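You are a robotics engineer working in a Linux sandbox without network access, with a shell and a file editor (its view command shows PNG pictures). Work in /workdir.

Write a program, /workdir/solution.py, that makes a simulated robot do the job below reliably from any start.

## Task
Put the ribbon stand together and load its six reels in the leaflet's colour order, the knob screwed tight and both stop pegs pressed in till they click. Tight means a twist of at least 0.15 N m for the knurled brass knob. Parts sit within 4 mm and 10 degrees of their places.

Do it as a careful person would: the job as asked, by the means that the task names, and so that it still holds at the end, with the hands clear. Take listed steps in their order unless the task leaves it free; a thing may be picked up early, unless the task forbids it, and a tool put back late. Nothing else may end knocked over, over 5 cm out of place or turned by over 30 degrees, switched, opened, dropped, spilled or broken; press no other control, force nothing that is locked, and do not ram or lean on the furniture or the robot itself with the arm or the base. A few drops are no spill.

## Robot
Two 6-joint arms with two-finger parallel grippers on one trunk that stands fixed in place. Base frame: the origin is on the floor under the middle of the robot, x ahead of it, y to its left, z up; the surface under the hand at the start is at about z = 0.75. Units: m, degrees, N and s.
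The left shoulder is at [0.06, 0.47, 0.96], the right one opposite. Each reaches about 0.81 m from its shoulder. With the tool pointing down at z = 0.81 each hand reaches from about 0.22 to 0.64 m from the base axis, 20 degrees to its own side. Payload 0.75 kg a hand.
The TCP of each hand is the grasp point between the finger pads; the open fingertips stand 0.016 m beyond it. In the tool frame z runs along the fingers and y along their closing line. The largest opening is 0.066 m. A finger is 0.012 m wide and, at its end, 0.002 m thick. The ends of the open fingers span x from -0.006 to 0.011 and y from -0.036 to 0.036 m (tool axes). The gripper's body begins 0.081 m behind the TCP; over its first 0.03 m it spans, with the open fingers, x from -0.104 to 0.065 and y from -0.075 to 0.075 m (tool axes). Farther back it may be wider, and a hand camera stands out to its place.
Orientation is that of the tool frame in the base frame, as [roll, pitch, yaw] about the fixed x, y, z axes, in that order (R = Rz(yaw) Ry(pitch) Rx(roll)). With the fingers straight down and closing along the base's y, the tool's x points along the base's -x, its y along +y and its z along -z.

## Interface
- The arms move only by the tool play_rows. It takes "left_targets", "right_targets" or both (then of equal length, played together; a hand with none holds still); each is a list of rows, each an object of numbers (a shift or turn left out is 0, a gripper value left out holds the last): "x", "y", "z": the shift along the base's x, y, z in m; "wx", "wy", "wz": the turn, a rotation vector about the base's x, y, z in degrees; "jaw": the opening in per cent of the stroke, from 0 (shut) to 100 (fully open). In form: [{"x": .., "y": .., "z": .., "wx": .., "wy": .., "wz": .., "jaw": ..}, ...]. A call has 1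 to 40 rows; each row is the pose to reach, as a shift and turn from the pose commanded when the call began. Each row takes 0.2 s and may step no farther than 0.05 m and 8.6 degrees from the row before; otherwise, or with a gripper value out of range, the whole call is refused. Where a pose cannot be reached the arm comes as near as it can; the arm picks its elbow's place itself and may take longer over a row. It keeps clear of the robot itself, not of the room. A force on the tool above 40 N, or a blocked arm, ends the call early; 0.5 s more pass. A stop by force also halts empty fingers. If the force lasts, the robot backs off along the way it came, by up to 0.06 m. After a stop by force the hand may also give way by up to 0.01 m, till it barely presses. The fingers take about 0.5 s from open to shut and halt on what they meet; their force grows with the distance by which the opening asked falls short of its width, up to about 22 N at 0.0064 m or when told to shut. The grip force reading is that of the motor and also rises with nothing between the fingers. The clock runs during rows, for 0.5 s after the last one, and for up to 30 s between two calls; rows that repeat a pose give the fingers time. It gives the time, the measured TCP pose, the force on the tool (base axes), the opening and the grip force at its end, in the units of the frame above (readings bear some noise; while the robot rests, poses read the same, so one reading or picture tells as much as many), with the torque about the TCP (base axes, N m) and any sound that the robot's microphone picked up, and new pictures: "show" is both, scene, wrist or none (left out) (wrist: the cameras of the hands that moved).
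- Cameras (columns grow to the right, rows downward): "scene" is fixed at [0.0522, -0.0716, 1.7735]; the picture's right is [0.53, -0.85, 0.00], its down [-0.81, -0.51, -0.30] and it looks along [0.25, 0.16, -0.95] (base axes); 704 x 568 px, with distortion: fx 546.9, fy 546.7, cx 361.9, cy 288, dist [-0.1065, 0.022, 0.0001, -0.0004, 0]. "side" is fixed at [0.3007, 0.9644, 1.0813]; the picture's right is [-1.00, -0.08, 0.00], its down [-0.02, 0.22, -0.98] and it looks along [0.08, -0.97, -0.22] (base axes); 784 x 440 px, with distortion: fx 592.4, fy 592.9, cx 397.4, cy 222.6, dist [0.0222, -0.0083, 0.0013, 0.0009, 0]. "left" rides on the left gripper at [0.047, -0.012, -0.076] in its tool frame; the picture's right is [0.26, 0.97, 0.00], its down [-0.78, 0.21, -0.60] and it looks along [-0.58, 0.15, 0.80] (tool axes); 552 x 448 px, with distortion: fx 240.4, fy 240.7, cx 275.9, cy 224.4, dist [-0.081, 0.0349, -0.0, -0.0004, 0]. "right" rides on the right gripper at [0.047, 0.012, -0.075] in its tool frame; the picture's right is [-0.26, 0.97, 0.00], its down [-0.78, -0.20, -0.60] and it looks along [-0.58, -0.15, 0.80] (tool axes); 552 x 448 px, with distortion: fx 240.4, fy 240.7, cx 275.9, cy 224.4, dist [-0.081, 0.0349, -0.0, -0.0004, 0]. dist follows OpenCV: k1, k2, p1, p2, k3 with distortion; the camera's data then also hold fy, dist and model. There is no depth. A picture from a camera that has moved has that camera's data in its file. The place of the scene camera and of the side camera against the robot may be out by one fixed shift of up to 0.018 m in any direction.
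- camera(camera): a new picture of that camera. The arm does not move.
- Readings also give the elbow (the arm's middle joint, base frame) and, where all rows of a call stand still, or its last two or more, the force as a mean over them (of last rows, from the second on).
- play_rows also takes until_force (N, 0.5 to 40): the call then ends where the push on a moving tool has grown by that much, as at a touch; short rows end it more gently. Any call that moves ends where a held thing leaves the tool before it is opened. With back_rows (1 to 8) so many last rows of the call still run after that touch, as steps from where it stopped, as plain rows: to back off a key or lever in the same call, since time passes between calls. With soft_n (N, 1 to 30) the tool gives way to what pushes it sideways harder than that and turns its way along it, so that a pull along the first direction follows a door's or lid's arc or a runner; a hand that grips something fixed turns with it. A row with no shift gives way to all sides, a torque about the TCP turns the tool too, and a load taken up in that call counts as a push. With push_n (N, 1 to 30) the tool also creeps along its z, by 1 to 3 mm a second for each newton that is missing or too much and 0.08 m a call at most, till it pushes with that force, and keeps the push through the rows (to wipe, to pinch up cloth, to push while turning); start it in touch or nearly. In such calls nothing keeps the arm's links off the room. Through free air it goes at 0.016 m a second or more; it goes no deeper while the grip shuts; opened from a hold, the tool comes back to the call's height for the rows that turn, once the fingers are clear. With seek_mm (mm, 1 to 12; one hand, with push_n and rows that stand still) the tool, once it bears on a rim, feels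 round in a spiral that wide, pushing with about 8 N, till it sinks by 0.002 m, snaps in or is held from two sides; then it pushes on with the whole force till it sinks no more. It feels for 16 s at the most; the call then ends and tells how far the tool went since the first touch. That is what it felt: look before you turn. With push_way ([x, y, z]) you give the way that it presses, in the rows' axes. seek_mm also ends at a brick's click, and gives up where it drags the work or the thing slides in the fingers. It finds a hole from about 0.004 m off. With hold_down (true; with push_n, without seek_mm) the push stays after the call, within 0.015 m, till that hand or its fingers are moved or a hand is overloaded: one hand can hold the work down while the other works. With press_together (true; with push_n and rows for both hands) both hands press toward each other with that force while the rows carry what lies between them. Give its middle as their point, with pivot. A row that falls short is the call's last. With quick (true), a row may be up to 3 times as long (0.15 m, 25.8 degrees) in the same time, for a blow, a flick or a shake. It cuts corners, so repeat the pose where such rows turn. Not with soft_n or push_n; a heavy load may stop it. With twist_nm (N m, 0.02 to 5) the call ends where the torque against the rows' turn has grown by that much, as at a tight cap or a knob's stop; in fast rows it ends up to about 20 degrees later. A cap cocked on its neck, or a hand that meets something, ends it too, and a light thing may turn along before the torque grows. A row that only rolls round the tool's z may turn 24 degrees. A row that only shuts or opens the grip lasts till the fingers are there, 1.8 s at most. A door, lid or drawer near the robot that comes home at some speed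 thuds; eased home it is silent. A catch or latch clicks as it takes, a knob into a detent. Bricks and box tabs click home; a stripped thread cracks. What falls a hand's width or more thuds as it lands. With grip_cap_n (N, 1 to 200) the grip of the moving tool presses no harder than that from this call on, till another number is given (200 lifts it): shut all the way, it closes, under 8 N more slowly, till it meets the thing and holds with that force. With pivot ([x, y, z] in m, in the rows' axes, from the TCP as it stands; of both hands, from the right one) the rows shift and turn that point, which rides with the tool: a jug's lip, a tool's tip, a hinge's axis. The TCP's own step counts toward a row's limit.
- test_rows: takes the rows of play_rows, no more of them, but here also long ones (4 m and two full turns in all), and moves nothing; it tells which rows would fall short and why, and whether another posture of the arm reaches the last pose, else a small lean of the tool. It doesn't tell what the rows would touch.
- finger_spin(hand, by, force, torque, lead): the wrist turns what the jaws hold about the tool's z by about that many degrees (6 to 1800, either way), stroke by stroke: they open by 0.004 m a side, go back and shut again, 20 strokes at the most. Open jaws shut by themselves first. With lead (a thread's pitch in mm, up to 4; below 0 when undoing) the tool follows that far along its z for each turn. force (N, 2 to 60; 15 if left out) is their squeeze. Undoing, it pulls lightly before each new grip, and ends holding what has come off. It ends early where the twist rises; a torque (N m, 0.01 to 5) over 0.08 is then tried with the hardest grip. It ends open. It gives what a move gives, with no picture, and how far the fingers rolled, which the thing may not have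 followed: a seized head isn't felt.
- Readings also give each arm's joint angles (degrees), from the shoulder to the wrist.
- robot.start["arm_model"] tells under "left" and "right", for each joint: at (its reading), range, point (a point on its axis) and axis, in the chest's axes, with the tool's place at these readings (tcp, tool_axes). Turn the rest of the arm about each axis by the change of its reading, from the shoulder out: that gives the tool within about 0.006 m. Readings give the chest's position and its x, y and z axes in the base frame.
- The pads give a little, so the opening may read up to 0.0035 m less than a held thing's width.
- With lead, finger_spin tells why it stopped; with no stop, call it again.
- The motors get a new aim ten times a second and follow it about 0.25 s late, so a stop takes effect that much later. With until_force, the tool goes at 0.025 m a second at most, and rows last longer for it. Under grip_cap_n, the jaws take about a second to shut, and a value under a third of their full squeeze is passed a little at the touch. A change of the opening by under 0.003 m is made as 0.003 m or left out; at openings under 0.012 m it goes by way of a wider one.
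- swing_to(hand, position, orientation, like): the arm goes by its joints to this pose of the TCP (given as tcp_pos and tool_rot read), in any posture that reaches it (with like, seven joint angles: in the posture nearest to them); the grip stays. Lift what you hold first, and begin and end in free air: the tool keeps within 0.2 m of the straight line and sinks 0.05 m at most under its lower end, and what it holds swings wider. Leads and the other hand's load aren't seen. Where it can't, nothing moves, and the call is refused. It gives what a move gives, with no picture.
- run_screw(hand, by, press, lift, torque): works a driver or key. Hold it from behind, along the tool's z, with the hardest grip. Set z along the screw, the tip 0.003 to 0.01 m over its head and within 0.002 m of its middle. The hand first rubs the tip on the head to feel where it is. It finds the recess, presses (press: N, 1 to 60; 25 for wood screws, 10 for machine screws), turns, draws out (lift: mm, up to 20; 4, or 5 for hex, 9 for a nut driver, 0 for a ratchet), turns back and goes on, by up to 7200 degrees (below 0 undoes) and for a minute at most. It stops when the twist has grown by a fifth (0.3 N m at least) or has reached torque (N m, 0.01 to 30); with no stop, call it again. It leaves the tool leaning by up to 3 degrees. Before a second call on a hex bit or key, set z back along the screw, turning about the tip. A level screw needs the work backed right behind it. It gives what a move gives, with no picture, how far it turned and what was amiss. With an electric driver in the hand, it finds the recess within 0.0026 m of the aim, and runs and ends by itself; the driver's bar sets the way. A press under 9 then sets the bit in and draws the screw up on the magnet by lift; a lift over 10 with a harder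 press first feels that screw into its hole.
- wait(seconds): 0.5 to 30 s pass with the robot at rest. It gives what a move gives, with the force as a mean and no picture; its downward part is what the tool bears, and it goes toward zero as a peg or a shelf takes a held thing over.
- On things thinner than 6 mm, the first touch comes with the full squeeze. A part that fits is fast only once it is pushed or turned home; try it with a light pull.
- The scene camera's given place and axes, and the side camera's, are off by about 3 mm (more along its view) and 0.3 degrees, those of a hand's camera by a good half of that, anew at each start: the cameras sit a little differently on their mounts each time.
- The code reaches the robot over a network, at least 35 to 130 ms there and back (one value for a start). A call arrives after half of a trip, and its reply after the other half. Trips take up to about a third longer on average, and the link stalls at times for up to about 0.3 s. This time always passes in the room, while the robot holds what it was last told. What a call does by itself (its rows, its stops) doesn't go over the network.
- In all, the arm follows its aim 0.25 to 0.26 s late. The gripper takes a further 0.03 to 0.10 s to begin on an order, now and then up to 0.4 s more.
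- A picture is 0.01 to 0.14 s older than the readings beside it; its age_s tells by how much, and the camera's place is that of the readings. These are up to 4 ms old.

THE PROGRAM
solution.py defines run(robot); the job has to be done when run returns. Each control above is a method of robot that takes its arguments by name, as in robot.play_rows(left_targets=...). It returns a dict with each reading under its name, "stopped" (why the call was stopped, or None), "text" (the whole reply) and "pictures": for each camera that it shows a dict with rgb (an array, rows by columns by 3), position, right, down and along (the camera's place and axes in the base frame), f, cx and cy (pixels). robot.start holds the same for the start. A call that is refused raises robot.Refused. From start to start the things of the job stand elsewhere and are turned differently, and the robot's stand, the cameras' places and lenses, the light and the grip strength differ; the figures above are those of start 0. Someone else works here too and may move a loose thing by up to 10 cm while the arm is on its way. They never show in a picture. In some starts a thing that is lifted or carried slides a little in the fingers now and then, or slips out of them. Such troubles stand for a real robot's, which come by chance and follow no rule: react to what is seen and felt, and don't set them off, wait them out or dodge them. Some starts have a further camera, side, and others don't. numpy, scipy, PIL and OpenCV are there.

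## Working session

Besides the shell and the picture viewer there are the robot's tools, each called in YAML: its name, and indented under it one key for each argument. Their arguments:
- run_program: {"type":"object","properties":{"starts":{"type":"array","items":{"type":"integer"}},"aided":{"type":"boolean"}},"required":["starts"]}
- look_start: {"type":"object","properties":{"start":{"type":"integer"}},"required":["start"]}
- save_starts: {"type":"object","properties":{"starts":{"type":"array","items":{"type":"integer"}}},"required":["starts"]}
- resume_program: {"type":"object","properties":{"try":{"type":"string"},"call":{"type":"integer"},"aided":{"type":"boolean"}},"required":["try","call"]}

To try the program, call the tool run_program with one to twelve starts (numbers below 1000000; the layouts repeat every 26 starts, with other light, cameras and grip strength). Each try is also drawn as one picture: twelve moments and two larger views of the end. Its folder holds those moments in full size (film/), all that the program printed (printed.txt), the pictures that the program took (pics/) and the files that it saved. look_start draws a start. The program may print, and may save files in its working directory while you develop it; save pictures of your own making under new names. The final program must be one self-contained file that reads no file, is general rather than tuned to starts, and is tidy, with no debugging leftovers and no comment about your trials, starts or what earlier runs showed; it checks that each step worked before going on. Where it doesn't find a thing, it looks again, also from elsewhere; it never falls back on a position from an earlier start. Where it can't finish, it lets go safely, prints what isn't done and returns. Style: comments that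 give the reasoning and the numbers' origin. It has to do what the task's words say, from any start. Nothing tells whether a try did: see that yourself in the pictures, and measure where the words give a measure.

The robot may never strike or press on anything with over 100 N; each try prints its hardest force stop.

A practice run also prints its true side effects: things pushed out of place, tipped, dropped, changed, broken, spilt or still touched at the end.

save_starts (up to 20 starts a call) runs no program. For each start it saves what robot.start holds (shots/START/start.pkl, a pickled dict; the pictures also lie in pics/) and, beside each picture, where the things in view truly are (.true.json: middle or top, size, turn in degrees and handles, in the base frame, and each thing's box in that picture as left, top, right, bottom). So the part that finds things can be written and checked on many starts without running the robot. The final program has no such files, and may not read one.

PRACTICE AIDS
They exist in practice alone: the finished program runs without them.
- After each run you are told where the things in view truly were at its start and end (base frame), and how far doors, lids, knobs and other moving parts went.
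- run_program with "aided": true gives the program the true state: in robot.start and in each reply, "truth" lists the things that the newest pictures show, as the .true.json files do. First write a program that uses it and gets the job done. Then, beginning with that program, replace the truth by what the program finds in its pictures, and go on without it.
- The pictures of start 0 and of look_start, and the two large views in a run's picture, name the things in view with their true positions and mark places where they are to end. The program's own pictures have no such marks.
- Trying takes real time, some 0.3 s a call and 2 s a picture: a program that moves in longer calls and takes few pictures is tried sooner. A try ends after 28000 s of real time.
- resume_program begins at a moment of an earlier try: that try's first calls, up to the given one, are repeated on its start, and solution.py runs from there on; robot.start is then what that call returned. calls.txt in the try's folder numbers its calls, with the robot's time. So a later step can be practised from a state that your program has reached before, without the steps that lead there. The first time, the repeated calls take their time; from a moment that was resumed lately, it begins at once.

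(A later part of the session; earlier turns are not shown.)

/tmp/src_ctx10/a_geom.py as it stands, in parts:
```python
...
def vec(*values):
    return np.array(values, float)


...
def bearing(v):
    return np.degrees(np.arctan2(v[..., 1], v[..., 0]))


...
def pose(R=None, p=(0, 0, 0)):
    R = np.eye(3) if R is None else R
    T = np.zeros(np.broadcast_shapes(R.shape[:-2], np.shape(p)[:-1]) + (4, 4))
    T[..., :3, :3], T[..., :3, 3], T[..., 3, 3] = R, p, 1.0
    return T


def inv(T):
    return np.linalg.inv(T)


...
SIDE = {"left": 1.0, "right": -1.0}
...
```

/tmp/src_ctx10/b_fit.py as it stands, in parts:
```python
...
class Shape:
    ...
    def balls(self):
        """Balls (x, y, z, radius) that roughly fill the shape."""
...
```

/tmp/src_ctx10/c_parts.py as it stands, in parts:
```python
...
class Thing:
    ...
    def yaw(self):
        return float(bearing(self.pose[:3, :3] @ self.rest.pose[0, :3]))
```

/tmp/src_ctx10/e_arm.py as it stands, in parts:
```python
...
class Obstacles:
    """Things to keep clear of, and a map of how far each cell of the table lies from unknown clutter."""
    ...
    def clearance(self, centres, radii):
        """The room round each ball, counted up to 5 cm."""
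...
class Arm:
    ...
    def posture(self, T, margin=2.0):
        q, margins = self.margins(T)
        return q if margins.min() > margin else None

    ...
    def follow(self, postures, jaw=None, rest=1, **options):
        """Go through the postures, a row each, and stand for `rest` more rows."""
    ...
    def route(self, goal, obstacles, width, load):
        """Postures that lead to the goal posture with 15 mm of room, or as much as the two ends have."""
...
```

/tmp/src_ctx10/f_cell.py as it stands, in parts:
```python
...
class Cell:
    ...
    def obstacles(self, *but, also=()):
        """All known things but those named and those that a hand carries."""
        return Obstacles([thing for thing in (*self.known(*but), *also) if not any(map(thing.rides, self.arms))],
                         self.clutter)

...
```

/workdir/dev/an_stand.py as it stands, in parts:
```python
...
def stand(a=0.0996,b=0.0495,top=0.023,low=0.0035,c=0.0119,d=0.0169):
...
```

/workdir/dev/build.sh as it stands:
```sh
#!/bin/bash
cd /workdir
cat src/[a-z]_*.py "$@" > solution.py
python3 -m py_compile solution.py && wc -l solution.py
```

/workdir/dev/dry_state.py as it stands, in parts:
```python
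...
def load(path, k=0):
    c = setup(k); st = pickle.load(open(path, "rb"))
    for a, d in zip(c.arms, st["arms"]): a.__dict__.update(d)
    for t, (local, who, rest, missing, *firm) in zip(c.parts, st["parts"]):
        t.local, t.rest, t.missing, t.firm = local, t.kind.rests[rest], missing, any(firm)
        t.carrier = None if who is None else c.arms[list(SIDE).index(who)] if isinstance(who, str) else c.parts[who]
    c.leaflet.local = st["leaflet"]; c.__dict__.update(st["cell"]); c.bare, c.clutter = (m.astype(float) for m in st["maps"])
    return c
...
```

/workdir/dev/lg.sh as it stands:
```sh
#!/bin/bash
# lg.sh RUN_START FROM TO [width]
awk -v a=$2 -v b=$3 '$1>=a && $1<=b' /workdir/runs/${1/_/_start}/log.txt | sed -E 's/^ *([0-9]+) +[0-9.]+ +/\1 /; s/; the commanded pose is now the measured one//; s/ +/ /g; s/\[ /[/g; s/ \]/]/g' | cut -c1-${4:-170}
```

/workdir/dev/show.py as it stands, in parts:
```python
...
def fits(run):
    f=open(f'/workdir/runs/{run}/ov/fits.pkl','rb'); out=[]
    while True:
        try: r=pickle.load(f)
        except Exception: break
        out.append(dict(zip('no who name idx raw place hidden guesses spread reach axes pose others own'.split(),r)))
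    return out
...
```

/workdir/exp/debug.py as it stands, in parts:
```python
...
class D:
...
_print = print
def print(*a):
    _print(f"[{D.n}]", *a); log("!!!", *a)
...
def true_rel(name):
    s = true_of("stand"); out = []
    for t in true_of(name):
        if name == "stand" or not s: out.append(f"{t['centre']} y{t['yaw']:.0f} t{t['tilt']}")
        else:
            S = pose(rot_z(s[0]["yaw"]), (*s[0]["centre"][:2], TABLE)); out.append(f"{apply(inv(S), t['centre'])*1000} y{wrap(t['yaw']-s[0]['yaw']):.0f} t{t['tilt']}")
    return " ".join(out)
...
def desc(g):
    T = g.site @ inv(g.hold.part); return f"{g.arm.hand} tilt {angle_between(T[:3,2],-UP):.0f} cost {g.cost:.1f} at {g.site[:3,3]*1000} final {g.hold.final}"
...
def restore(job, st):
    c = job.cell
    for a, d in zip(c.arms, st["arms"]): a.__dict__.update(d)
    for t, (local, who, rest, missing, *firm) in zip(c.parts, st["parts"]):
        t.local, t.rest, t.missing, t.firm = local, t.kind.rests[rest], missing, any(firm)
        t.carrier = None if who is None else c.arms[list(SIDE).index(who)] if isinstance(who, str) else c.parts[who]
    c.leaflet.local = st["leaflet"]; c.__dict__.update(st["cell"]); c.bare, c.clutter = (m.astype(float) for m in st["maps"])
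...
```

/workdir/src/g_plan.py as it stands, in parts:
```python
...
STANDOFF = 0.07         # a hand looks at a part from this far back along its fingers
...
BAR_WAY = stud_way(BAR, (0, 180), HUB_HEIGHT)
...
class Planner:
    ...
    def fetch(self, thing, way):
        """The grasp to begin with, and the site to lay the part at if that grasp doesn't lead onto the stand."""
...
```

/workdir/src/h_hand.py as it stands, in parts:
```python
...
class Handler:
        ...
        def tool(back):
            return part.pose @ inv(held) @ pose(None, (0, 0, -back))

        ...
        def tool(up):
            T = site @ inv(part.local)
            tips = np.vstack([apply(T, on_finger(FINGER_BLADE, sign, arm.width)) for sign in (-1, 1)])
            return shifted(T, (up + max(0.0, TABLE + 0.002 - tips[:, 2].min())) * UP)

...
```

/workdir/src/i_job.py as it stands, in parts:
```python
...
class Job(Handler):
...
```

```bash
cd /workdir; cat dev/dbg2.py; dev/lg.sh 043_56 66 76 260; ls runs/043_start56 runs/043_start56/film
```

```text
from dry_state import *
c = load('../runs/043_start56/ov/state_0074.pkl'); arm = c.arms[0]; p = Planner(c)
_, g, site = p.fetch(c.bar, BAR_WAY); print(desc(g), g.cost, bearing(g.site[:3,0]), bearing(c.bar.pose[:3,0]))
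T = c.bar.pose @ inv(g.hold.part) @ pose(None, (0, 0, -STANDOFF)); goal = arm.posture(T); arm.q = vec(-19.9,-15.2,100.2,-0.1,85.1,0); arm.width=0.06
cs = arm.route(goal, c.obstacles(), 0.06, np.zeros((0, 4))); print(np.array(cs))
for a, b in zip(cs[1:], cs[2:]):
    for s in np.linspace(0, 1, 14):
        q = a + (b - a) * s; ce, r = arm.balls(q, 0.04); cl = Obstacles([c.stand], None).clearance(ce, r)
        print((arm.tool(q)[:3, 3] * 1000).round(), round(cl.min() * 1000), cl.argmin(), end=" | ")
    print()
69 jaw (0.06,) 0.0598
70 slid [412.2 123.1 750.] -86
71 travel left 1 miss [-1.4 -0.6 -0.2] q [-19.9 -15.2 100.2 -0.1 85.1 -0.]
72 survey []
72 PICK cross bar left tilt 0 cost 0.5 at [257.6 44.6 758.3] final True
73 >> play_rows ['stopped in row 21 (left hand): the force on the tool passed its limit at 40 N (the readings are from after the stop)']
74 !!! cross bar: the left arm was stopped: stopped in row 21 (left hand): the force on the tool passed its limit at 40 N (the readings are from after the stop)
74 === STEP cross bar cpu 63
75 travel left 1 miss [-1.3 -0.3 0.5] q [-20.2 -15.3 100.2 0.2 85. -0.2]
76 fit survey stand pic 76 share 0.07 n 16 off [2.8 -3.7 0.1] [0. 0.1 -3.5]
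76 fit survey cross bar pic 76 share 0.17 n 19 off [3.4 -3.3 0.] [0. 0.1 -2.5]
76 fit survey spare block pic 76 share 0.37 n 22 off [-3.1 -1.1 -0.1] [0.1 0. -1.4]
76 find stand True [314. 52. 750.1] 0 pic 76
76 find cross bar True [249.6 42. 758.5] 0 pic 76
76 find spare block True [348.3 -97.5 757.7] 0 pic 76
76 survey []
76 !!! cross bar: no hand can get at the cross bar
76 === STEP cross bar cpu 68
runs/043_start56:
calls.txt
film
film.png
log.txt
ov
pics
printed.txt
solution.py

runs/043_start56/film:
00_0s.png
01_19s.png
02_39s.png
03_55s.png
04_103s.png
05_120s.png
06_140s.png
07_166s.png
08_189s.png
09_194s.png
10_203s.png
11_208s.png
```

```bash
cd /workdir; cat src/c_parts.py; cat exp/debug.py
```

```text
# ---------------------------------------------------------------------------
# The kit's parts and the robot's fingers, as measured in close pictures.
# ---------------------------------------------------------------------------
TABLE = 0.75
PLATE_TOP = 0.023   # the plate stands on 3 mm feet
SEAT = 0.115        # top of the post, above the table
STUD_TOP = 0.141
HUB_HEIGHT = 0.016
BAR_AXIS = SEAT + HUB_HEIGHT / 2
BAR_END, PEG_HOLE, ROD_RADIUS = 0.113, 0.104, 0.006
REEL_PLACES = (0.028, 0.0545, 0.081)    # from the bar's middle, to scale off the leaflet's view from above
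REEL_RADIUS, REEL_WIDTH, BORE_RADIUS = 0.027, 0.024, 0.0065
KNOB_RADIUS, KNOB_HEIGHT = 0.0113, 0.017
PEG_RADIUS, PEG_HEAD, PEG_PIN = 0.0065, 0.0157, 0.0104
PEG_TIP = vec(0, 0, -PEG_HEAD / 2 - PEG_PIN)


def stand_shape():
    """Origin under the post on the table, x along the plate, the label toward -y."""
    shape = Shape()
    shape.box((-0.0996, -0.0495, 0.0035), (0.0996, 0.0495, PLATE_TOP), "walnut")
    shape.box((-0.0119, -0.0169, PLATE_TOP), (0.0119, 0.0169, SEAT), "walnut")
    shape.box((-0.0119, -0.0169, SEAT), (0.0119, -0.011, SEAT + 0.006), "walnut")
    shape.box((-0.0119, 0.011, SEAT), (0.0119, 0.0169, SEAT + 0.006), "walnut")
    shape.patch((0, -0.035, PLATE_TOP), (0.0405, 0, 0), (0, 0.0072, 0), UP, -LIGHTER)
    shape.patch((0, -0.0495, 0.013), (0.0405, 0, 0), (0, 0, 0.007), vec(0, -1, 0), -LIGHTER)
    return shape.rod(2, (0, 0, SEAT), STUD_TOP - SEAT, 0.0028, "steel", rims=(1,))


def bar_shape():
    """Origin in the middle of the hub, x along the bar, z along its holes."""
    shape = Shape().box((-0.013, -0.010, -HUB_HEIGHT / 2), (0.013, 0.010, HUB_HEIGHT / 2), "beech")
    for end in (-1, 1):
        # Each arm ends in a 3 mm chamfer; a thinner stub stands for it.
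        shape.rod(0, (0.013 if end > 0 else -0.110, 0, 0), 0.097, ROD_RADIUS, "beech", rims=())
        shape.rod(0, (0.110 if end > 0 else -BAR_END, 0, 0), 0.003, 0.0037, "beech", rims=(int(end > 0),), sides=False)
        shape.ring((end * PEG_HOLE, 0, ROD_RADIUS - 0.0001), 2, 1, 0.0018, LIGHTER)
    shape.ring((0, 0, HUB_HEIGHT / 2), 2, 1, 0.0032, LIGHTER)
    return shape


def reel_shape():
    """Origin in the middle, z along the bore. Each white flange bears a ring in the ribbon's colour."""
    shape = Shape().rod(2, (0, 0, -REEL_WIDTH / 2), REEL_WIDTH, REEL_RADIUS, "card", rims=(), sides=False)
    rings = ((REEL_RADIUS, ANY_STEP), (0.02275, LIGHTER), (0.013, -LIGHTER), (BORE_RADIUS, LIGHTER))
    for face, (radius, step) in product((-1, 1), rings):
        shape.ring((0, 0, face * REEL_WIDTH / 2), 2, face, radius, step)
    return shape


def knob_shape():
    """Origin in the middle, the closed end toward +z."""
    return Shape(0.0012).rod(2, (0, 0, -KNOB_HEIGHT / 2), KNOB_HEIGHT, KNOB_RADIUS, "brass", rounded=0.0003)


def peg_shape():
    """Origin in the middle of the head, the pin toward -z."""
    shape = Shape(0.001).rod(2, (0, 0, -PEG_HEAD / 2), PEG_HEAD, PEG_RADIUS, "walnut", rounded=0.0003)
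    return shape.rod(2, PEG_TIP, PEG_PIN, 0.00185, "steel", rims=(0,), rounded=0.0002)


def block_shape():
    """The kit's spare block with two holes, which stays where it is. Origin in the middle."""
    shape = Shape().box((-0.04, -0.015, -0.008), (0.04, 0.015, 0.008), "beech")
    for end in (-1, 1):
        shape.ring((end * 0.025, 0, 0.008), 2, 1, 0.0018, LIGHTER)
    return shape


# One finger as two convex pieces: x, distance outward of half the opening, z (tool axes).
# The inner faces toe in by 5 degrees, so the grip lies near the tips, 4 mm off the tool's z axis.
FINGER_BLADE = np.array([(-0.0004, 0, 0.016), (0.0094, 0, 0.016), (-0.0004, 0.002, 0.016), (0.0094, 0.002, 0.016),
                         (-0.024, 0.006, -0.053), (0.0215, 0.005, -0.036), (-0.024, 0.024, -0.053),
                         (0.0215, 0.021, -0.036), (0.0165, 0.012, -0.015)])
FINGER_ROOT = np.array([(x, y, z) for y in (0.006, 0.024) for x, z in (
    (0.021, -0.036), (0.029, -0.044), (0.032, -0.054), (0.029, -0.062), (-0.020, -0.080), (-0.024, -0.053))])


def on_finger(points, sign, width):
    return np.asarray(points) * (1, sign, 1) + (0, sign * width / 2, 0)


def finger_outline(width):
    """The fingers' straight edges that a hand camera sees dark against the table."""
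    shape = Shape(0.001)
    for sign in (-1, 1):
        back, front, heel, outer, shin = on_finger(
            [(-0.0004, 0, 0.016), (0.0094, 0, 0.016), (-0.0164, 0.0041, -0.030),
             (0.0088, 0.0018, 0.0135), (0.0165, 0.0114, -0.015)], sign, width)
        face = vec(0.5, -0.4 * sign, -0.7)
        shape.line(back + 0.05 * (heel - back), heel, face, vec(-1, -sign, 0), LIGHTER)
        shape.line(back + 0.1 * (front - back), back + 0.9 * (front - back), face, UP, LIGHTER)
        shape.line(outer + (0.0012, 0, 0), shin, face, vec(1, 0, 0), LIGHTER)
    return shape


def finger_mask(picture, mount, width):
    """The pixels that the fingers cover, with 3 px to spare."""
    mask = np.zeros(picture.hidden.shape, np.uint8)
    for sign in (-1, 1):
        for piece in (FINGER_BLADE, FINGER_ROOT):
            corners = apply(inv(mount), on_finger(piece, sign, width))
            share = np.linspace(0, 1, 5)[:, None, None, None]
            points = (share * corners[:, None] + (1 - share) * corners[None]).reshape(-1, 3)
            hull = cv2.convexHull(np.rint(picture.project(points[points[:, 2] > 0.004])).astype(np.int32))
            cv2.fillConvexPoly(mask, hull, 1)
    return cv2.dilate(mask, cv2.getStructuringElement(cv2.MORPH_ELLIPSE, (7, 7))) > 0


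# ---------------------------------------------------------------------------
# How each kind of part lies on the table, and how it may be taken from there.
# ---------------------------------------------------------------------------
# Colours as log(R/G), log(B/G) and log brightness, each less the table's. Brass may glint.
TONES = dict(purple=[(0.29, 0.75, -0.5)], blue=[(-0.38, 0.55, -0.25)], green=[(-0.42, -0.34, -0.35)],
             yellow=[(0.08, -0.6, 0.15)], pink=[(0.27, 0.1, 0.1)], red=[(1.03, 0.09, -0.6)],
             walnut=[(0.34, -0.22, -0.6)], beech=[(0.25, -0.36, -0.09)],
             brass=[(0.29, -1.04, -0.5), (0.1, -0.6, 0.3), (0.05, -0.15, 0.55)])
RIBBONS = ("purple", "blue", "green", "yellow", "pink", "red")
ALL_ROUND = tuple(range(0, 360, 15))
LYING = frame((-1, 0, 0), UP)       # a round part on its side, its -z end toward +x


class Hold(namedtuple("Hold", "part cost final")):
    """`part` is the part's pose in tool axes. Only a `final` hold suits the way onto the stand."""

    def near(self, part):
        distance, angle = gap(self.part, part)
        return distance < 0.005 and angle < 8.0


def tool_turn(direction, tilt=0.0, lean=0.0):
    """The fingers down, then tilted toward `direction` (camera low) and leant across it."""
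    return rot_z(direction) @ rot_y(-tilt) @ rot_x(lean) @ np.diag([-1.0, 1.0, -1.0])


class Rest:
    """One way to lie on the table, at yaw 0.

    From above it shows as a `blob` (length, width, height). A search tries `turns` of the
    blob's yaw; `spins` are the yaws at which the part is the same as before.
    """

    def __init__(self, turn, height, blob, turns=(0,), spins=(0,)):
        self.pose, self.blob, self.turns, self.spins = pose(turn, (0, 0, height)), blob, turns, spins
        self.holds = []

    def at(self, x, y, yaw):
        return pose(rot_z(yaw), np.stack(np.broadcast_arrays(x, y, TABLE), -1)) @ self.pose

    def taken(self, directions, tilts, lowest, final=False, cost=0.0, lean=0.0, across=0.004, height=None):
        """Add holds, the earlier tilts preferred, whose fingertips stay `lowest` above the table.

        The part's middle (or its point at `height`) lies at tool x = `across`, at most 8 mm into the fingers.
        """
        point = self.pose[:3, 3] if height is None else vec(0, 0, height)
        for direction, (rank, tilt) in product(directions, enumerate(tilts)):
            R = tool_turn(direction, tilt, lean)
            dip = min((FINGER_BLADE[:2, 0] - across) * R[2, 0])
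            depth = max(0.008, FINGER_BLADE[0, 2] + (point[2] + dip - lowest) / R[2, 2])
            tool = pose(R, point - R @ (across, 0, depth))
            self.holds.append(Hold(inv(tool) @ self.pose, cost + 0.15 * rank, final))
        return self


# `widths` are the openings that a good grip reads, `opening` is the one to approach with,
# and `share` is the least share of its edges that a picture must show to count.
Kind = namedtuple("Kind", "shape rests widths opening share", defaults=([None], None, None, 0.4))

# The camera or its bracket meets the table at tilts past 48 and -42 degrees.
STAND = Kind(stand_shape(), [
    Rest(None, 0.0, (0.2, 0.1, PLATE_TOP), turns=(0, 180))
    .taken((90, -90), (45, 30, 60, 72, -45, -60, -72, 80), 0, height=0.095)
    .taken((0, 180), (45, 30, 60, 72, -45, -60, -72, 80), 0, height=0.095, cost=0.3)
    .taken((90, -90), (72, 60, -72), 0, height=0.065, cost=1.0)], (0.020, 0.036), 0.06, 0.35)

# The fingertips must stay above the post's cheeks, which reach 6 mm up the hub.
BAR = Kind(bar_shape(), [
    Rest(None, HUB_HEIGHT / 2, (0.226, 0.012, 0.012), spins=(0, 180))
    .taken((0,), (0, 12, -12, 24, -24, 36, -36), 0.0075, True)
    .taken((0,), (0, 12, -12, 24, -24), 0.005, cost=0.5, lean=14)
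    .taken((0,), (0, 12, -12, 24, -24), 0.005, cost=0.5, lean=-14)], (0.016, 0.024), 0.032, 0.4)

# The knob is screwed by rolling the wrist, so it is taken upright, the fingertips well above the hub.
KNOB = Kind(knob_shape(), [
    Rest(None, KNOB_HEIGHT / 2, (0.02, 0.02, 0.014), spins=ALL_ROUND)
    .taken((0,), (0,), 0.006, True)
    .taken((0,), (0, 15, 30, -15, 42, -30), 0.003)], (0.0185, 0.024), 0.042, 0.45)

# Reels and pegs go on with the tool turned by a right angle and the camera on top. The more
# they were tilted when taken, the higher the arm then stays above the table.
REEL = Kind(reel_shape(), [
    Rest(None, REEL_WIDTH / 2, (0.042, 0.042, REEL_WIDTH), spins=ALL_ROUND)
    .taken((0,), (28, 20, 36), 0.0028, True)
    .taken((0,), (0, -20, 43, -34), 0.0028, cost=0.2)], (0.049, 0.056), 0.066, 0.5)

PEG = Kind(peg_shape(), [
    Rest(LYING, PEG_RADIUS, (0.014, 0.014, 0.008), turns=tuple(range(0, 360, 30)))
    .taken((0,), (20, 28, 12, 36), 0.0024, True, across=0.0045)
    .taken((0, 180), (20, 0, 32, -20, 43, -34), 0.0024, cost=0.2, across=0.0045)
    .taken((25, -25, 155, -155), (20, 32, 43), 0.0024, cost=3.0, across=0.0045)], (0.009, 0.021), 0.028, 0.4)

# The room that the stand takes once it is loaded.
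LOADED = Kind(stand_shape().rod(0, (-BAR_END, 0, BAR_AXIS), 2 * BAR_END, REEL_RADIUS, "card"))

BLOCK = Kind(block_shape(), [Rest(None, 0.008, (0.08, 0.03, 0.016), spins=(0, 180))])


class Thing:
    """One part: where it is, and what carries it (nothing, an arm or another part)."""

    def __init__(self, name, kind, colour=None, place=None):
        self.name, self.kind, self.shape, self.colour = name, kind, kind.shape, colour
        self.rest, self.carrier, self.local = kind.rests[0], None, place
        self.missing = False
        self.askew = False      # it may have turned in the fingers, and has to be taken anew
        self.firm = False       # it has its final place on the stand, and that has been measured

    @property
    def known(self):
        return self.local is not None and not self.missing

    @property
    def pose(self):
        return self.local if self.carrier is None else self.carrier.pose @ self.local

    def put(self, T, carrier=None):
        self.carrier, self.local = carrier, T if carrier is None else inv(carrier.pose) @ T

    def lose(self):
        self.carrier, self.local, self.missing, self.firm = None, self.pose, True, False

    def rides(self, carrier):
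        return self.carrier is carrier or (isinstance(self.carrier, Thing) and self.carrier.rides(carrier))

    def levelled(self, T, pivot=(0, 0, 0)):
        """T turned about its own point `pivot` till it lies as the part rests."""
        return turned(T, turn_onto(T[:3, :3] @ self.rest.pose[2, :3], UP), pivot)

    def yaw(self):
        return float(bearing(self.pose[:3, :3] @ self.rest.pose[0, :3]))




# ======================= development only: logging, overlays, resume =======================
import pickle, os, sys, time, traceback
np.set_printoptions(precision=1, suppress=True, linewidth=200)
class D:
    n = 0; t = 0.0; k = 0; truth = []; job = None; pics = {}; log = None; last = None
def log(*a):
    D.log.write(f"{D.n:4d} {D.t:6.1f} " + " ".join(str(x) for x in a) + "\n"); D.log.flush()
_print = print
def print(*a):
    _print(f"[{D.n}]", *a); log("!!!", *a)
def true_of(name):
    key = {"stand": "stand base", "knob": "knurled", "spare block": "peg block"}.get(name, name.replace(" reel", " ribbon reel"))
    return [t for t in D.truth if key in t["name"] and "yaw" in t]
def true_rel(name):
    s = true_of("stand"); out = []
    for t in true_of(name):
        if name == "stand" or not s: out.append(f"{t['centre']} y{t['yaw']:.0f} t{t['tilt']}")
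        else:
            S = pose(rot_z(s[0]["yaw"]), (*s[0]["centre"][:2], TABLE)); out.append(f"{apply(inv(S), t['centre'])*1000} y{wrap(t['yaw']-s[0]['yaw']):.0f} t{t['tilt']}")
    return " ".join(out)
_call = Cell.call
def call(self, control, **kw):
    try: r = _call(self, control, **kw)
    except Refusal as e:
        log("REFUSED", str(e)[:200]); raise
    D.n += 1; D.t = r.get("t", D.t); D.last = r if "left_ft_force" in r else D.last
    if r.get("pictures") and r.get("truth"): D.truth = r["truth"]
    extra = [l[:160] for l in r["text"].split("\n") if not l.startswith(("t:", "left_", "right_", "chest", "stops so far", "left joints", "right joints", "taken", "truth"))]
    if extra and control != "camera": log("  >>", control, extra)
    return r
Cell.call = call
_pic_init = Picture.__init__
def pic_init(self, data):
    _pic_init(self, data); self.no = D.n; self.raw = {k: v for k, v in data.items() if k != "rgb"}
Picture.__init__ = pic_init
_fit_thing = fit_thing
def fit_thing(picture, thing, guesses, spread, reach, others, axes=np.eye(3), tries=3):
    fit = _fit_thing(picture, thing, guesses, spread, reach, others, axes, tries)
    who = sys._getframe(1).f_code.co_name
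    if who not in ("search", "landmarks", "survey") or (who == "survey" and fit.share < 0.6):
        G = guesses[0]
        log(f"    fit {who} {thing.name} pic {picture.no} share {fit.share:.2f} n {fit.amount:.0f} off", (fit.pose - G)[:3, 3] * 1000, rotvec(fit.pose[:3, :3] @ G[:3, :3].T))
        pickle.dump((picture.no, who, thing.name, D.job.cell.parts.index(thing), picture.raw, picture.place, np.packbits(picture.hidden), list(guesses), spread, reach, axes, fit.pose,
                     [(D.job.cell.parts.index(o) if o in D.job.cell.parts else -1, o.pose, o.rides(thing) * (1 + o.firm)) for o in others], thing.pose), D.fits)
        D.fits.flush()
        if picture.no not in D.pics:
            D.pics[picture.no] = 1; cv2.imwrite(f"ov/{picture.no:04d}.png", picture.rgb.astype(np.uint8)[:, :, ::-1])
    return fit
def wrap_method(cls, name, before=None, after=None):
    old = getattr(cls, name)
    def new(self, *a, **k):
        if before: before(self, *a, **k)
        n = D.n; r = old(self, *a, **k)
        if after: after(self, r, D.n - n, *a, **k)
        return r
    setattr(cls, name, new)
def desc(g):
    T = g.site @ inv(g.hold.part); return f"{g.arm.hand} tilt {angle_between(T[:3,2],-UP):.0f} cost {g.cost:.1f} at {g.site[:3,3]*1000} final {g.hold.final}"
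def rel(cell, part): 
    r = inv(cell.stand.pose) @ part.pose; return f"{r[:3,3]*1000} z{r[:3,2]*57.3} x{r[:3,0]*57.3}"
def force(a): return np.array(D.last.get(a.hand + "_ft_force", [0, 0, 0]))
wrap_method(Arm, "settle", after=lambda s, r, n, T, tip=GRIP, *a, **k: log("  settle", r, n, (apply(s.pose, tip) - apply(T, tip)) * 1000, f"{gap(s.pose,T)[1]:.1f}", "q", s.q))
wrap_method(Arm, "roll", after=lambda s, r, n, *a, **k: log("  roll", f"q6 {s.q[5]:.0f} lag {s.aim[5]-s.q[5]:.1f} tq", s.torque[2], "F", force(s), "w", s.width, s.pose[:3, 3] * 1000))
wrap_method(Arm, "travel", after=lambda s, r, n, goal, *a, **k: log("  travel", s.hand, n, "miss", (s.pose - s.tool(goal))[:3, 3] * 1000, "q", s.q))
wrap_method(Arm, "set_jaw", after=lambda s, r, n, *a, **k: log("  jaw", a, s.width))
def played(s, r, n, *a, **k):
    if k.get("push_way"):
        p = D.job.cell.held(s); log("  push", k["push_n"], s.pose[:3, 3] * 1000, "F", force(s), "tip", apply(inv(D.job.cell.bar.pose) @ p.pose, PEG_TIP) * 1000 - (0, 0, 6) if p else "")
    if k.get("twist_nm"): log("  wind", k.get("push_n"), f"q6 {s.q[5]:.0f} tq", s.torque[2], "F", force(s), "w", s.width, apply(s.pose, KNOB_HOLD[:3, 3]) * 1000, f"h {D.job.cell.knob.local[2,3]*1000:.1f}")
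wrap_method(Arm, "play", after=played)
def regripped(s, r, n, a):
    t = true_of("stand"); log("  regrip", f"stand {s.cell.stand.pose[:3,3]*1000} {s.cell.stand.yaw():.1f}", "knob in tool", (inv(a.pose) @ s.cell.knob.pose)[:3, 3] * 1000, "TRUE", true_rel("knob"), true_rel("stand"))
wrap_method(Job, "regrip", after=regripped)
wrap_method(Handler, "pick", before=lambda s, p, g: log("PICK", p.name, desc(g)),
            after=lambda s, r, n, p, g: log("  held", p.name, g.arm.width, (p.local - g.hold.part)[:3, 3] * 1000, rotvec(p.local[:3, :3] @ g.hold.part[:3, :3].T)))
wrap_method(Handler, "slide_stand", before=lambda s, g, site: log("SLIDE", desc(g), "via", site[6, :2, 3] * 1000, "to", site[-1, :3, 3] * 1000, f"{bearing(site[-1,:3,0]):.0f} from {s.cell.stand.yaw():.0f}"),
            after=lambda s, r, n, g, site: log("  slid", s.cell.stand.pose[:3, 3] * 1000, f"{s.cell.stand.yaw():.0f}"))
wrap_method(Handler, "put_down", before=lambda s, a, site: log("PUT", s.cell.held(a).name, site[:3, 3] * 1000, f"{bearing(site[:3,0]):.0f}"))
wrap_method(Job, "advance", after=lambda s, r, n, a, T: log("  advance lag", (a.pose - T)[:3, 3] * 1000, "F", force(a)))
def sighted(s, r, n, a, *x):
    p = s.cell.held(a)
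    if p: log("  sight", p.name, rel(s.cell, p), "TRUE", true_rel(p.name))
wrap_method(Job, "sight", after=lambda s, r, n, a, *x: sys._getframe(2).f_code.co_name != "sight_end" and sighted(s, r, n, a))
wrap_method(Job, "sight_end", after=sighted)
wrap_method(Job, "seen_on_stand", after=lambda s, r, n, pic, p, *a: log("  on stand", p.name, r[:3, 3] * 1000, f"yaw {bearing(r[:3,0]):.1f}", "TRUE", true_rel(p.name)))
def tip_at(s, tip):
    if s.cell.knob.firm: return (apply(inv(s.cell.bar.pose) @ s.pose, tip) * 1000 - (0, 0, 6))
    return apply(inv(s.cell.stand.pose) @ s.pose, tip) * 1000 - (0, 0, 141)
def true_peg(s):
    if not (D.truth and D.peg_truth): return ""
    D.truth = s.cell.robot.camera(camera=s.hand)["truth"]; D.n += 1
    return "TRUE " + true_rel("stop peg") + " bar " + true_rel("cross bar")
D.peg_truth = False
wrap_method(Arm, "feel", after=lambda s, r, n, T, tip, d: log("  felt", r, tip_at(s, tip), "F", force(s), true_peg(s)))
wrap_method(Arm, "press", after=lambda s, r, n, tip, f, q=None: log("  pressed", f, tip_at(s, tip), "F", force(s), "tq", s.torque[2], f"w {s.width*1000:.1f}", s.cell.clicks))
wrap_method(Job, "press_home", after=lambda s, r, n, a, *x: log("  home", r, true_peg(a)))
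def surveyed(c, r, n, *a):
    bad = []
    for p in c.parts:
        ts = true_of(p.name)
        if p.carrier is None and not p.known: bad.append(p.name + " unknown")
        elif p.carrier is None and ts:
            d = min(norm((p.pose[:3, 3] - t["centre"])[:2]) for t in ts)
            if d > 0.012: bad.append(f"{p.name} off {d*1000:.0f}")
    log("survey", bad)
wrap_method(Cell, "survey", after=surveyed)
wrap_method(Cell, "find", after=lambda c, r, n, pic, p: log("    find", p.name, r, p.pose[:3, 3] * 1000 if r else "", p.kind.rests.index(p.rest), "pic", pic.no))
wrap_method(Cell, "calibrate", after=lambda c, r, n: log("calibrated", [a.offset for a in c.arms], [(a.mount - a.given_mount)[:3, 3] * 1000 for a in c.arms], c.order))
def dump(job, steps):
    c = job.cell; who = lambda t: None if t.carrier is None else t.carrier.hand if isinstance(t.carrier, Arm) else c.parts.index(t.carrier)
    pickle.dump(dict(arms=[{k: getattr(a, k) for k in ("offset", "table", "bias", "aim", "given_mount", "mount", "way_out", "q", "width")} for a in c.arms],
                     parts=[(t.local, who(t), t.kind.rests.index(t.rest), t.missing, t.firm) for t in c.parts], leaflet=c.leaflet.local,
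                     cell={k: getattr(c, k) for k in ("order", "scene_error")}, maps=(c.bare.astype(np.float16), c.clutter.astype(np.float16)), left=len(steps)), open(f"ov/state_{D.n:04d}.pkl", "wb"))
def restore(job, st):
    c = job.cell
    for a, d in zip(c.arms, st["arms"]): a.__dict__.update(d)
    for t, (local, who, rest, missing, *firm) in zip(c.parts, st["parts"]):
        t.local, t.rest, t.missing, t.firm = local, t.kind.rests[rest], missing, any(firm)
        t.carrier = None if who is None else c.arms[list(SIDE).index(who)] if isinstance(who, str) else c.parts[who]
    c.leaflet.local = st["leaflet"]; c.__dict__.update(st["cell"]); c.bare, c.clutter = (m.astype(float) for m in st["maps"])
wrap_method(Job, "do", before=lambda s, steps: (log("=== STEP", steps[0].name, f"cpu {time.process_time():.0f}"), dump(s, steps)))
_job_init = Job.__init__
def job_init(self, cell):
    _job_init(self, cell); D.job = self
Job.__init__ = job_init
_run = run
def run(robot):
    os.makedirs("ov", exist_ok=True); D.log = open("log.txt", "w"); D.fits = open("ov/fits.pkl", "wb"); D.truth = robot.start.get("truth", [])
    try:
        if robot.start.get("t", 1) == 0: return _run(robot)
        st = pickle.load(open("/workdir/v/state.pkl", "rb")); D.n = st["call"] + 3
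        robot.start = robot.wait(seconds=0.5); robot.start["pictures"] = {h: robot.camera(camera=h)["pictures"][h] for h in SIDE}
        job = Job(Cell(robot)); restore(job, st); steps = job.steps()[-st["left"]:]
        for _ in range(st.get("count", 99)):
            if steps: job.attempt(steps[0].name, partial(job.do, steps), st.get("tries", 7)); steps.pop(0)
    except Exception:
        log(traceback.format_exc()); _print(traceback.format_exc()[-600:])
    finally:
        if robot.start.get("truth"):
            D.truth = robot.camera(camera="scene")["truth"]
            with suppress(Exception):
                b = true_of("cross bar")[0]; B = pose(rot_z(true_of("stand")[0]["yaw"]), b["centre"]); B = pose(rot_z(b["yaw"] + 180 * (abs(wrap(b["yaw"] - bearing(B[:3, 0]))) > 90)), b["centre"])
                log("END", [round(apply(inv(B), true_of(c + " reel")[0]["centre"])[0] * 1000, 1) for c in D.job.cell.order], [apply(inv(B), p["centre"]) * 1000 for p in true_of("stop peg")], true_rel("knob"), true_rel("cross bar"))
        _print(f"calls {D.n} t {D.t:.0f} cpu {time.process_time():.0f}")
```

```bash
cd /workdir; cat dev/dry_state.py; sed -n 70,76p runs/043_start56/calls.txt | cut -c1-250; cat > dev/dbg2.py <<'E'
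from dry_state import *
import glob
print(sorted(glob.glob('../runs/043_start56/ov/state*')))
c = load('../runs/043_start56/ov/state_0074.pkl'); arm = c.arms[0]; p = Planner(c)
print(c.stand.pose[:3,3], c.stand.yaw())
_, g, site = p.fetch(c.bar, BAR_WAY); print(desc(g), g.cost, bearing(g.site[:3,0]), bearing(c.bar.pose[:3,0]))
T = c.bar.pose @ inv(g.hold.part) @ pose(None, (0, 0, -STANDOFF)); goal = arm.posture(T); arm.q = vec(-19.9,-15.2,100.2,-0.1,85.1,0); arm.width=0.06
cs = arm.route(goal, c.obstacles(), 0.06, np.zeros((0, 4))); print(np.array(cs))
for a, b in zip(cs, cs[1:]):
    for s in np.linspace(0, 1, 21):
        q = a + (b - a) * s; ce, r = arm.balls(q, 0.04); cl = Obstacles([c.stand], None).clearance(ce, r)
        print(s.round(2), (arm.tool(q)[:3, 3] * 1000).round(), round(cl.min() * 1000), cl.argmin())
    print()
E
cd dev; python3 dbg2.py
```

```text
src = open("dry.py").read(); exec(src[:src.index("def dry(")])
def load(path, k=0):
    c = setup(k); st = pickle.load(open(path, "rb"))
    for a, d in zip(c.arms, st["arms"]): a.__dict__.update(d)
    for t, (local, who, rest, missing, *firm) in zip(c.parts, st["parts"]):
        t.local, t.rest, t.missing, t.firm = local, t.kind.rests[rest], missing, any(firm)
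        t.carrier = None if who is None else c.arms[list(SIDE).index(who)] if isinstance(who, str) else c.parts[who]
    c.leaflet.local = st["leaflet"]; c.__dict__.update(st["cell"]); c.bare, c.clutter = (m.astype(float) for m in st["maps"])
    return c
def dry_place(c):
    p = Planner(c); ways = [BAR_WAY, KNOB_WAY] + END_WAYS
    for it in range(16):
        t0 = time.time(); S0 = c.stand.pose
        now = p.work_costs(S0[None], ways)[0]
        if now <= 4: break
        g, run = p.stand_site(ways)
        if g is None: print("NONE", now, (S0[:2, 3] * 1000).round(), round(c.stand.yaw())); break
        if p.work_costs(run[-1:], ways)[0] > now - 1: print("stays", now); break
        inw = [t for t in c.loose() if p.in_way(run, t)]
        if inw:
            t = inw[0]; cc, gg, s = p.lay_down(t, p.grasps(t), None, [Thing("room", LOADED, place=run[-1])], run[1:])
            if gg is None: print("CANT MOVE", t.name); p.failures[t] += 1; continue
            print("  aside", t.name, f"{cc:.1f}", (s[:2,3]*1000).round(), "for", (run[-1][:2,3]*1000).round(), flush=True); t.put(s); continue
        print((S0[:2, 3] * 1000).round(), round(c.stand.yaw()), (run[6][:2, 3] * 1000).round(), "->", (run[-1][:2, 3] * 1000).round(), round(float(bearing(run[-1][:3, 0]))), desc(g), f"w{p.work_costs(run[-1:], ways)[0]:.1f} blk {p.gaps(run, c.block).min()*1000:.0f}", f"{time.time()-t0:.0f}s", flush=True)
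        c.stand.put(run[-1])
if __name__ == "__main__": dry_place(load(sys.argv[1]))
70 172.2 s play_rows
71 176.7 s play_rows
72 176.8 s camera
73 182.8 s play_rows
74 184.2 s swing_to
75 189.0 s play_rows
76 189.1 s camera
['../runs/043_start56/ov/state_0028.pkl', '../runs/043_start56/ov/state_0074.pkl', '../runs/043_start56/ov/state_0076.pkl', '../runs/043_start56/ov/state_0077.pkl', '../runs/043_start56/ov/state_0078.pkl', '../runs/043_start56/ov/state_0079.pkl', '../runs/043_start56/ov/state_0080.pkl']
[0.41 0.12 0.75] -85.71070232484097
lt0 0.546946670569206 -80.04490726908645 -80.04490726908645
[[-19.9  -15.2  100.2   -0.1   85.1    0.  ]
 [ 65.96  32.03  86.22  -1.44  62.18 -12.83]]
0.0 [ 353.  575. 1096.] 50 0
0.05 [ 371.  557. 1088.] 50 0
0.1 [ 387.  536. 1079.] 50 0
0.15 [ 402.  513. 1070.] 50 0
0.2 [ 415.  488. 1060.] 50 0
0.25 [ 426.  461. 1049.] 50 0
0.3 [ 434.  433. 1039.] 50 0
0.35 [ 440.  404. 1027.] 50 0
0.4 [ 443.  374. 1016.] 50 0
0.45 [ 444.  343. 1003.] 50 0
0.5 [441. 311. 991.] 50 0
0.55 [436. 280. 978.] 50 0
0.6 [427. 249. 964.] 50 0
0.65 [416. 218. 950.] 50 0
0.7 [401. 188. 936.] 50 0
0.75 [384. 159. 922.] 47 0
0.8 [364. 131. 907.] 25 8
0.85 [341. 105. 891.] 32 9
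0.9 [315.  81. 876.] 50 0
0.95 [288.  60. 860.] 50 0
1.0 [258.  41. 844.] 50 0
```

View /workdir/runs/043_start56/film.png

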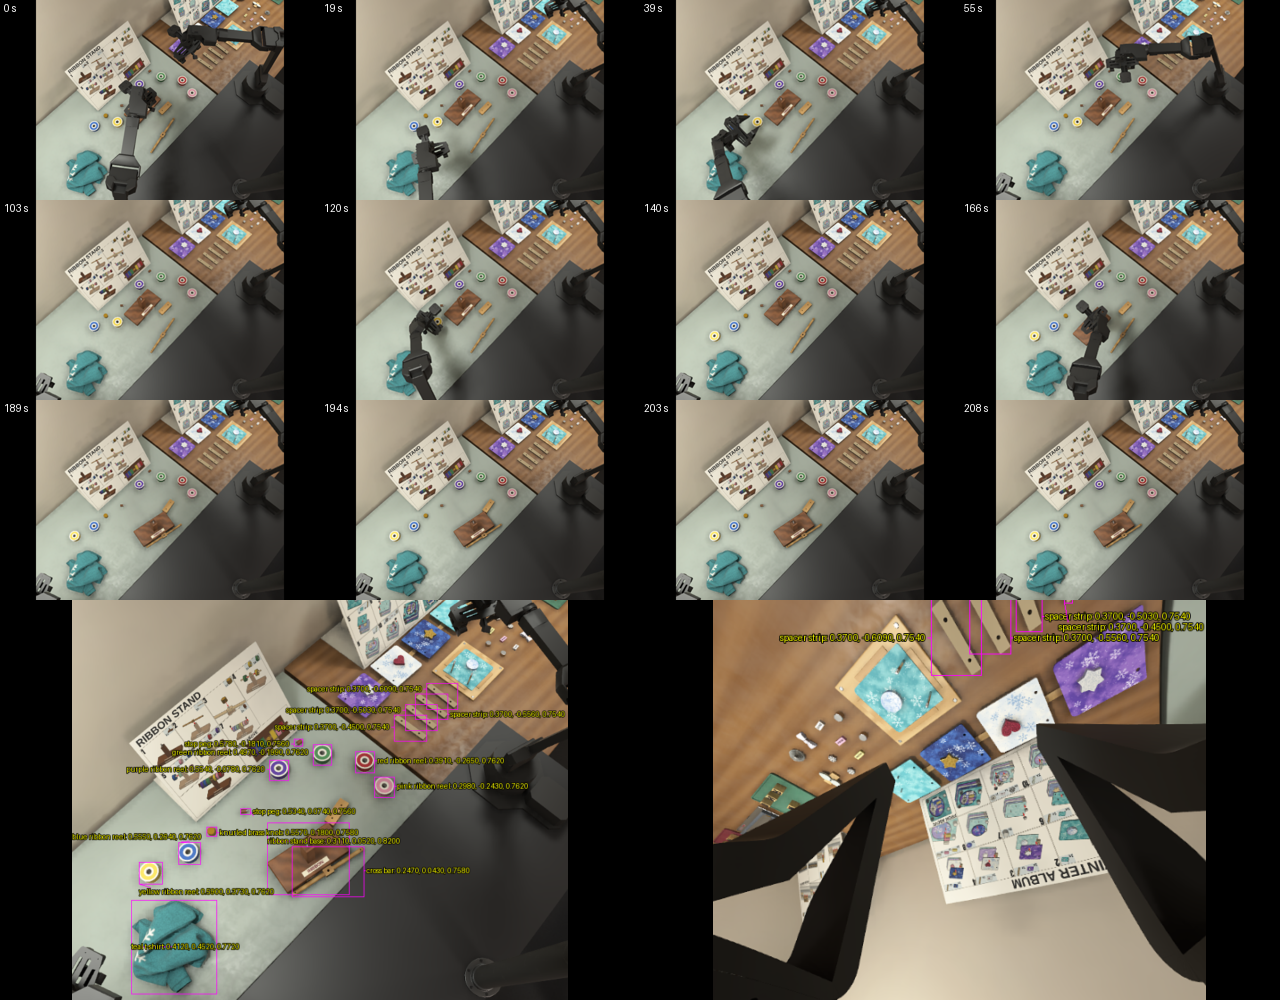

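```bash
cd /workdir; cat > exp/k2.py <<'E'

def run(robot):
    os.makedirs("ov", exist_ok=True); D.log = open("log.txt", "w"); D.fits = open("ov/fits.pkl", "wb")
    st = pickle.load(open("/workdir/runs/043_start56/ov/state_0074.pkl", "rb"))
    robot.start = robot.wait(seconds=0.5); robot.start["pictures"] = {h: robot.camera(camera=h)["pictures"][h] for h in SIDE}
    job = Job(Cell(robot)); keep = [(a.q, a.aim, a.width) for a in job.cell.arms]; restore(job, st)
    for a, k in zip(job.cell.arms, keep): a.q, a.aim, a.width = k
    arm = job.cell.arms[0]; a, b = arm.q, vec(65.96, 32.03, 86.22, -1.44, 62.18, -12.83)
    for s0, s1 in ((0, .4), (.4, .55), (.55, .65), (.65, .72), (.72, .8), (.8, .86), (.86, .92)):
        n = int((s1 - s0) * 20) + 1
        try: arm.follow([a + (b - a) * s for s in np.linspace(s0, s1, n + 1)[1:]], 0.032, rest=0)
        except Trouble as t: _print(t)
        D.truth = robot.camera(camera="scene")["truth"]
        _print(s1, arm.pose[:3, 3] * 1000, true_rel("stand"))
E
dev/build.sh exp/debug.py exp/k2.py
```

```text
2646 solution.py
```

resume_program:
  try: "043_start56"
  call: 72
  aided: true

```text
start 56: the program ran to its end; ended at 188 s after 17 calls; force stops 0; side effects: reel stand is still touched; picture: runs/044_start56/film.png
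truly, at the start (base frame, m): ribbon stand base middle [0.445, 0.006, 0.82], turned -86.0 degrees; cross bar middle [0.255, 0.045, 0.758], turned -80.0 degrees; purple ribbon reel middle [0.554, -0.078, 0.762], turned -180.0 degrees; blue ribbon reel middle [0.555, 0.264, 0.762], turned 73.0 degrees; green ribbon reel middle [0.497, -0.199, 0.762], turned 174.0 degrees; yellow ribbon reel middle [0.48, 0.162, 0.762], turned 166.0 degrees; pink ribbon reel middle [0.298, -0.243, 0.762], turned 113.0 degrees; red ribbon reel middle [0.391, -0.265, 0.762], turned -158.0 degrees; knurled brass knob middle [0.557, 0.18, 0.758], turned -144.0 degrees; stop peg middle [0.534, 0.074, 0.756], turned 49.0 degrees; stop peg middle [0.578, -0.181, 0.756], turned -97.0 degrees; peg block middle [0.35, -0.075, 0.758], turned -90.0 degrees; spacer strip middle [0.37, -0.45, 0.754], turned -88.0 degrees; purple album page middle [0.545, -0.44, 0.77], turned -89.0 degrees; spacer strip middle [0.37, -0.503, 0.754], turned -91.0 degrees; ribbon stand leaflet middle [0.708, -0.019, 0.883], turned -90.0 degrees
truly, at the end (base frame, m): ribbon stand base middle [0.332, 0.086, 0.821], turned -93.0 degrees; cross bar middle [0.255, 0.045, 0.758], turned -80.0 degrees; purple ribbon reel middle [0.554, -0.078, 0.762], turned -180.0 degrees; blue ribbon reel middle [0.555, 0.264, 0.762], turned 73.0 degrees; green ribbon reel middle [0.497, -0.199, 0.762], turned 174.0 degrees; yellow ribbon reel middle [0.59, 0.373, 0.762], turned -164.0 degrees; pink ribbon reel middle [0.298, -0.243, 0.762], turned 113.0 degrees; red ribbon reel middle [0.391, -0.265, 0.762], turned -158.0 degrees; knurled brass knob middle [0.557, 0.18, 0.758], turned -144.0 degrees; stop peg middle [0.534,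 0.074, 0.756], turned 49.0 degrees; stop peg middle [0.578, -0.181, 0.756], turned -97.0 degrees; peg block middle [0.35, -0.075, 0.758], turned -90.0 degrees; spacer strip middle [0.37, -0.556, 0.754], turned -89.0 degrees; spacer strip middle [0.37, -0.609, 0.754], turned -92.0 degrees; spacer strip middle [0.37, -0.503, 0.754], turned -91.0 degrees; spacer strip middle [0.37, -0.45, 0.754], turned -88.0 degrees
0.4 [ 440.1  374.8 1017. ] [0.409, 0.122, 0.82] y-86 t0
0.55 [433.2 280.6 979.7] [0.409, 0.122, 0.82] y-86 t0
0.65 [413.6 219.6 953.5] [0.409, 0.122, 0.82] y-86 t0
0.72 [393.2 177.2 933.4] [0.347, 0.101, 0.82] y-91 t0
0.8 [362.2 131.8 909.1] [0.347, 0.101, 0.82] y-91 t0
0.86 [334.8 100.3 890.6] [0.347, 0.101, 0.82] y-91 t0
0.92 [320.2  79.6 883.7] [0.332, 0.086, 0.821] y-93 t1
```

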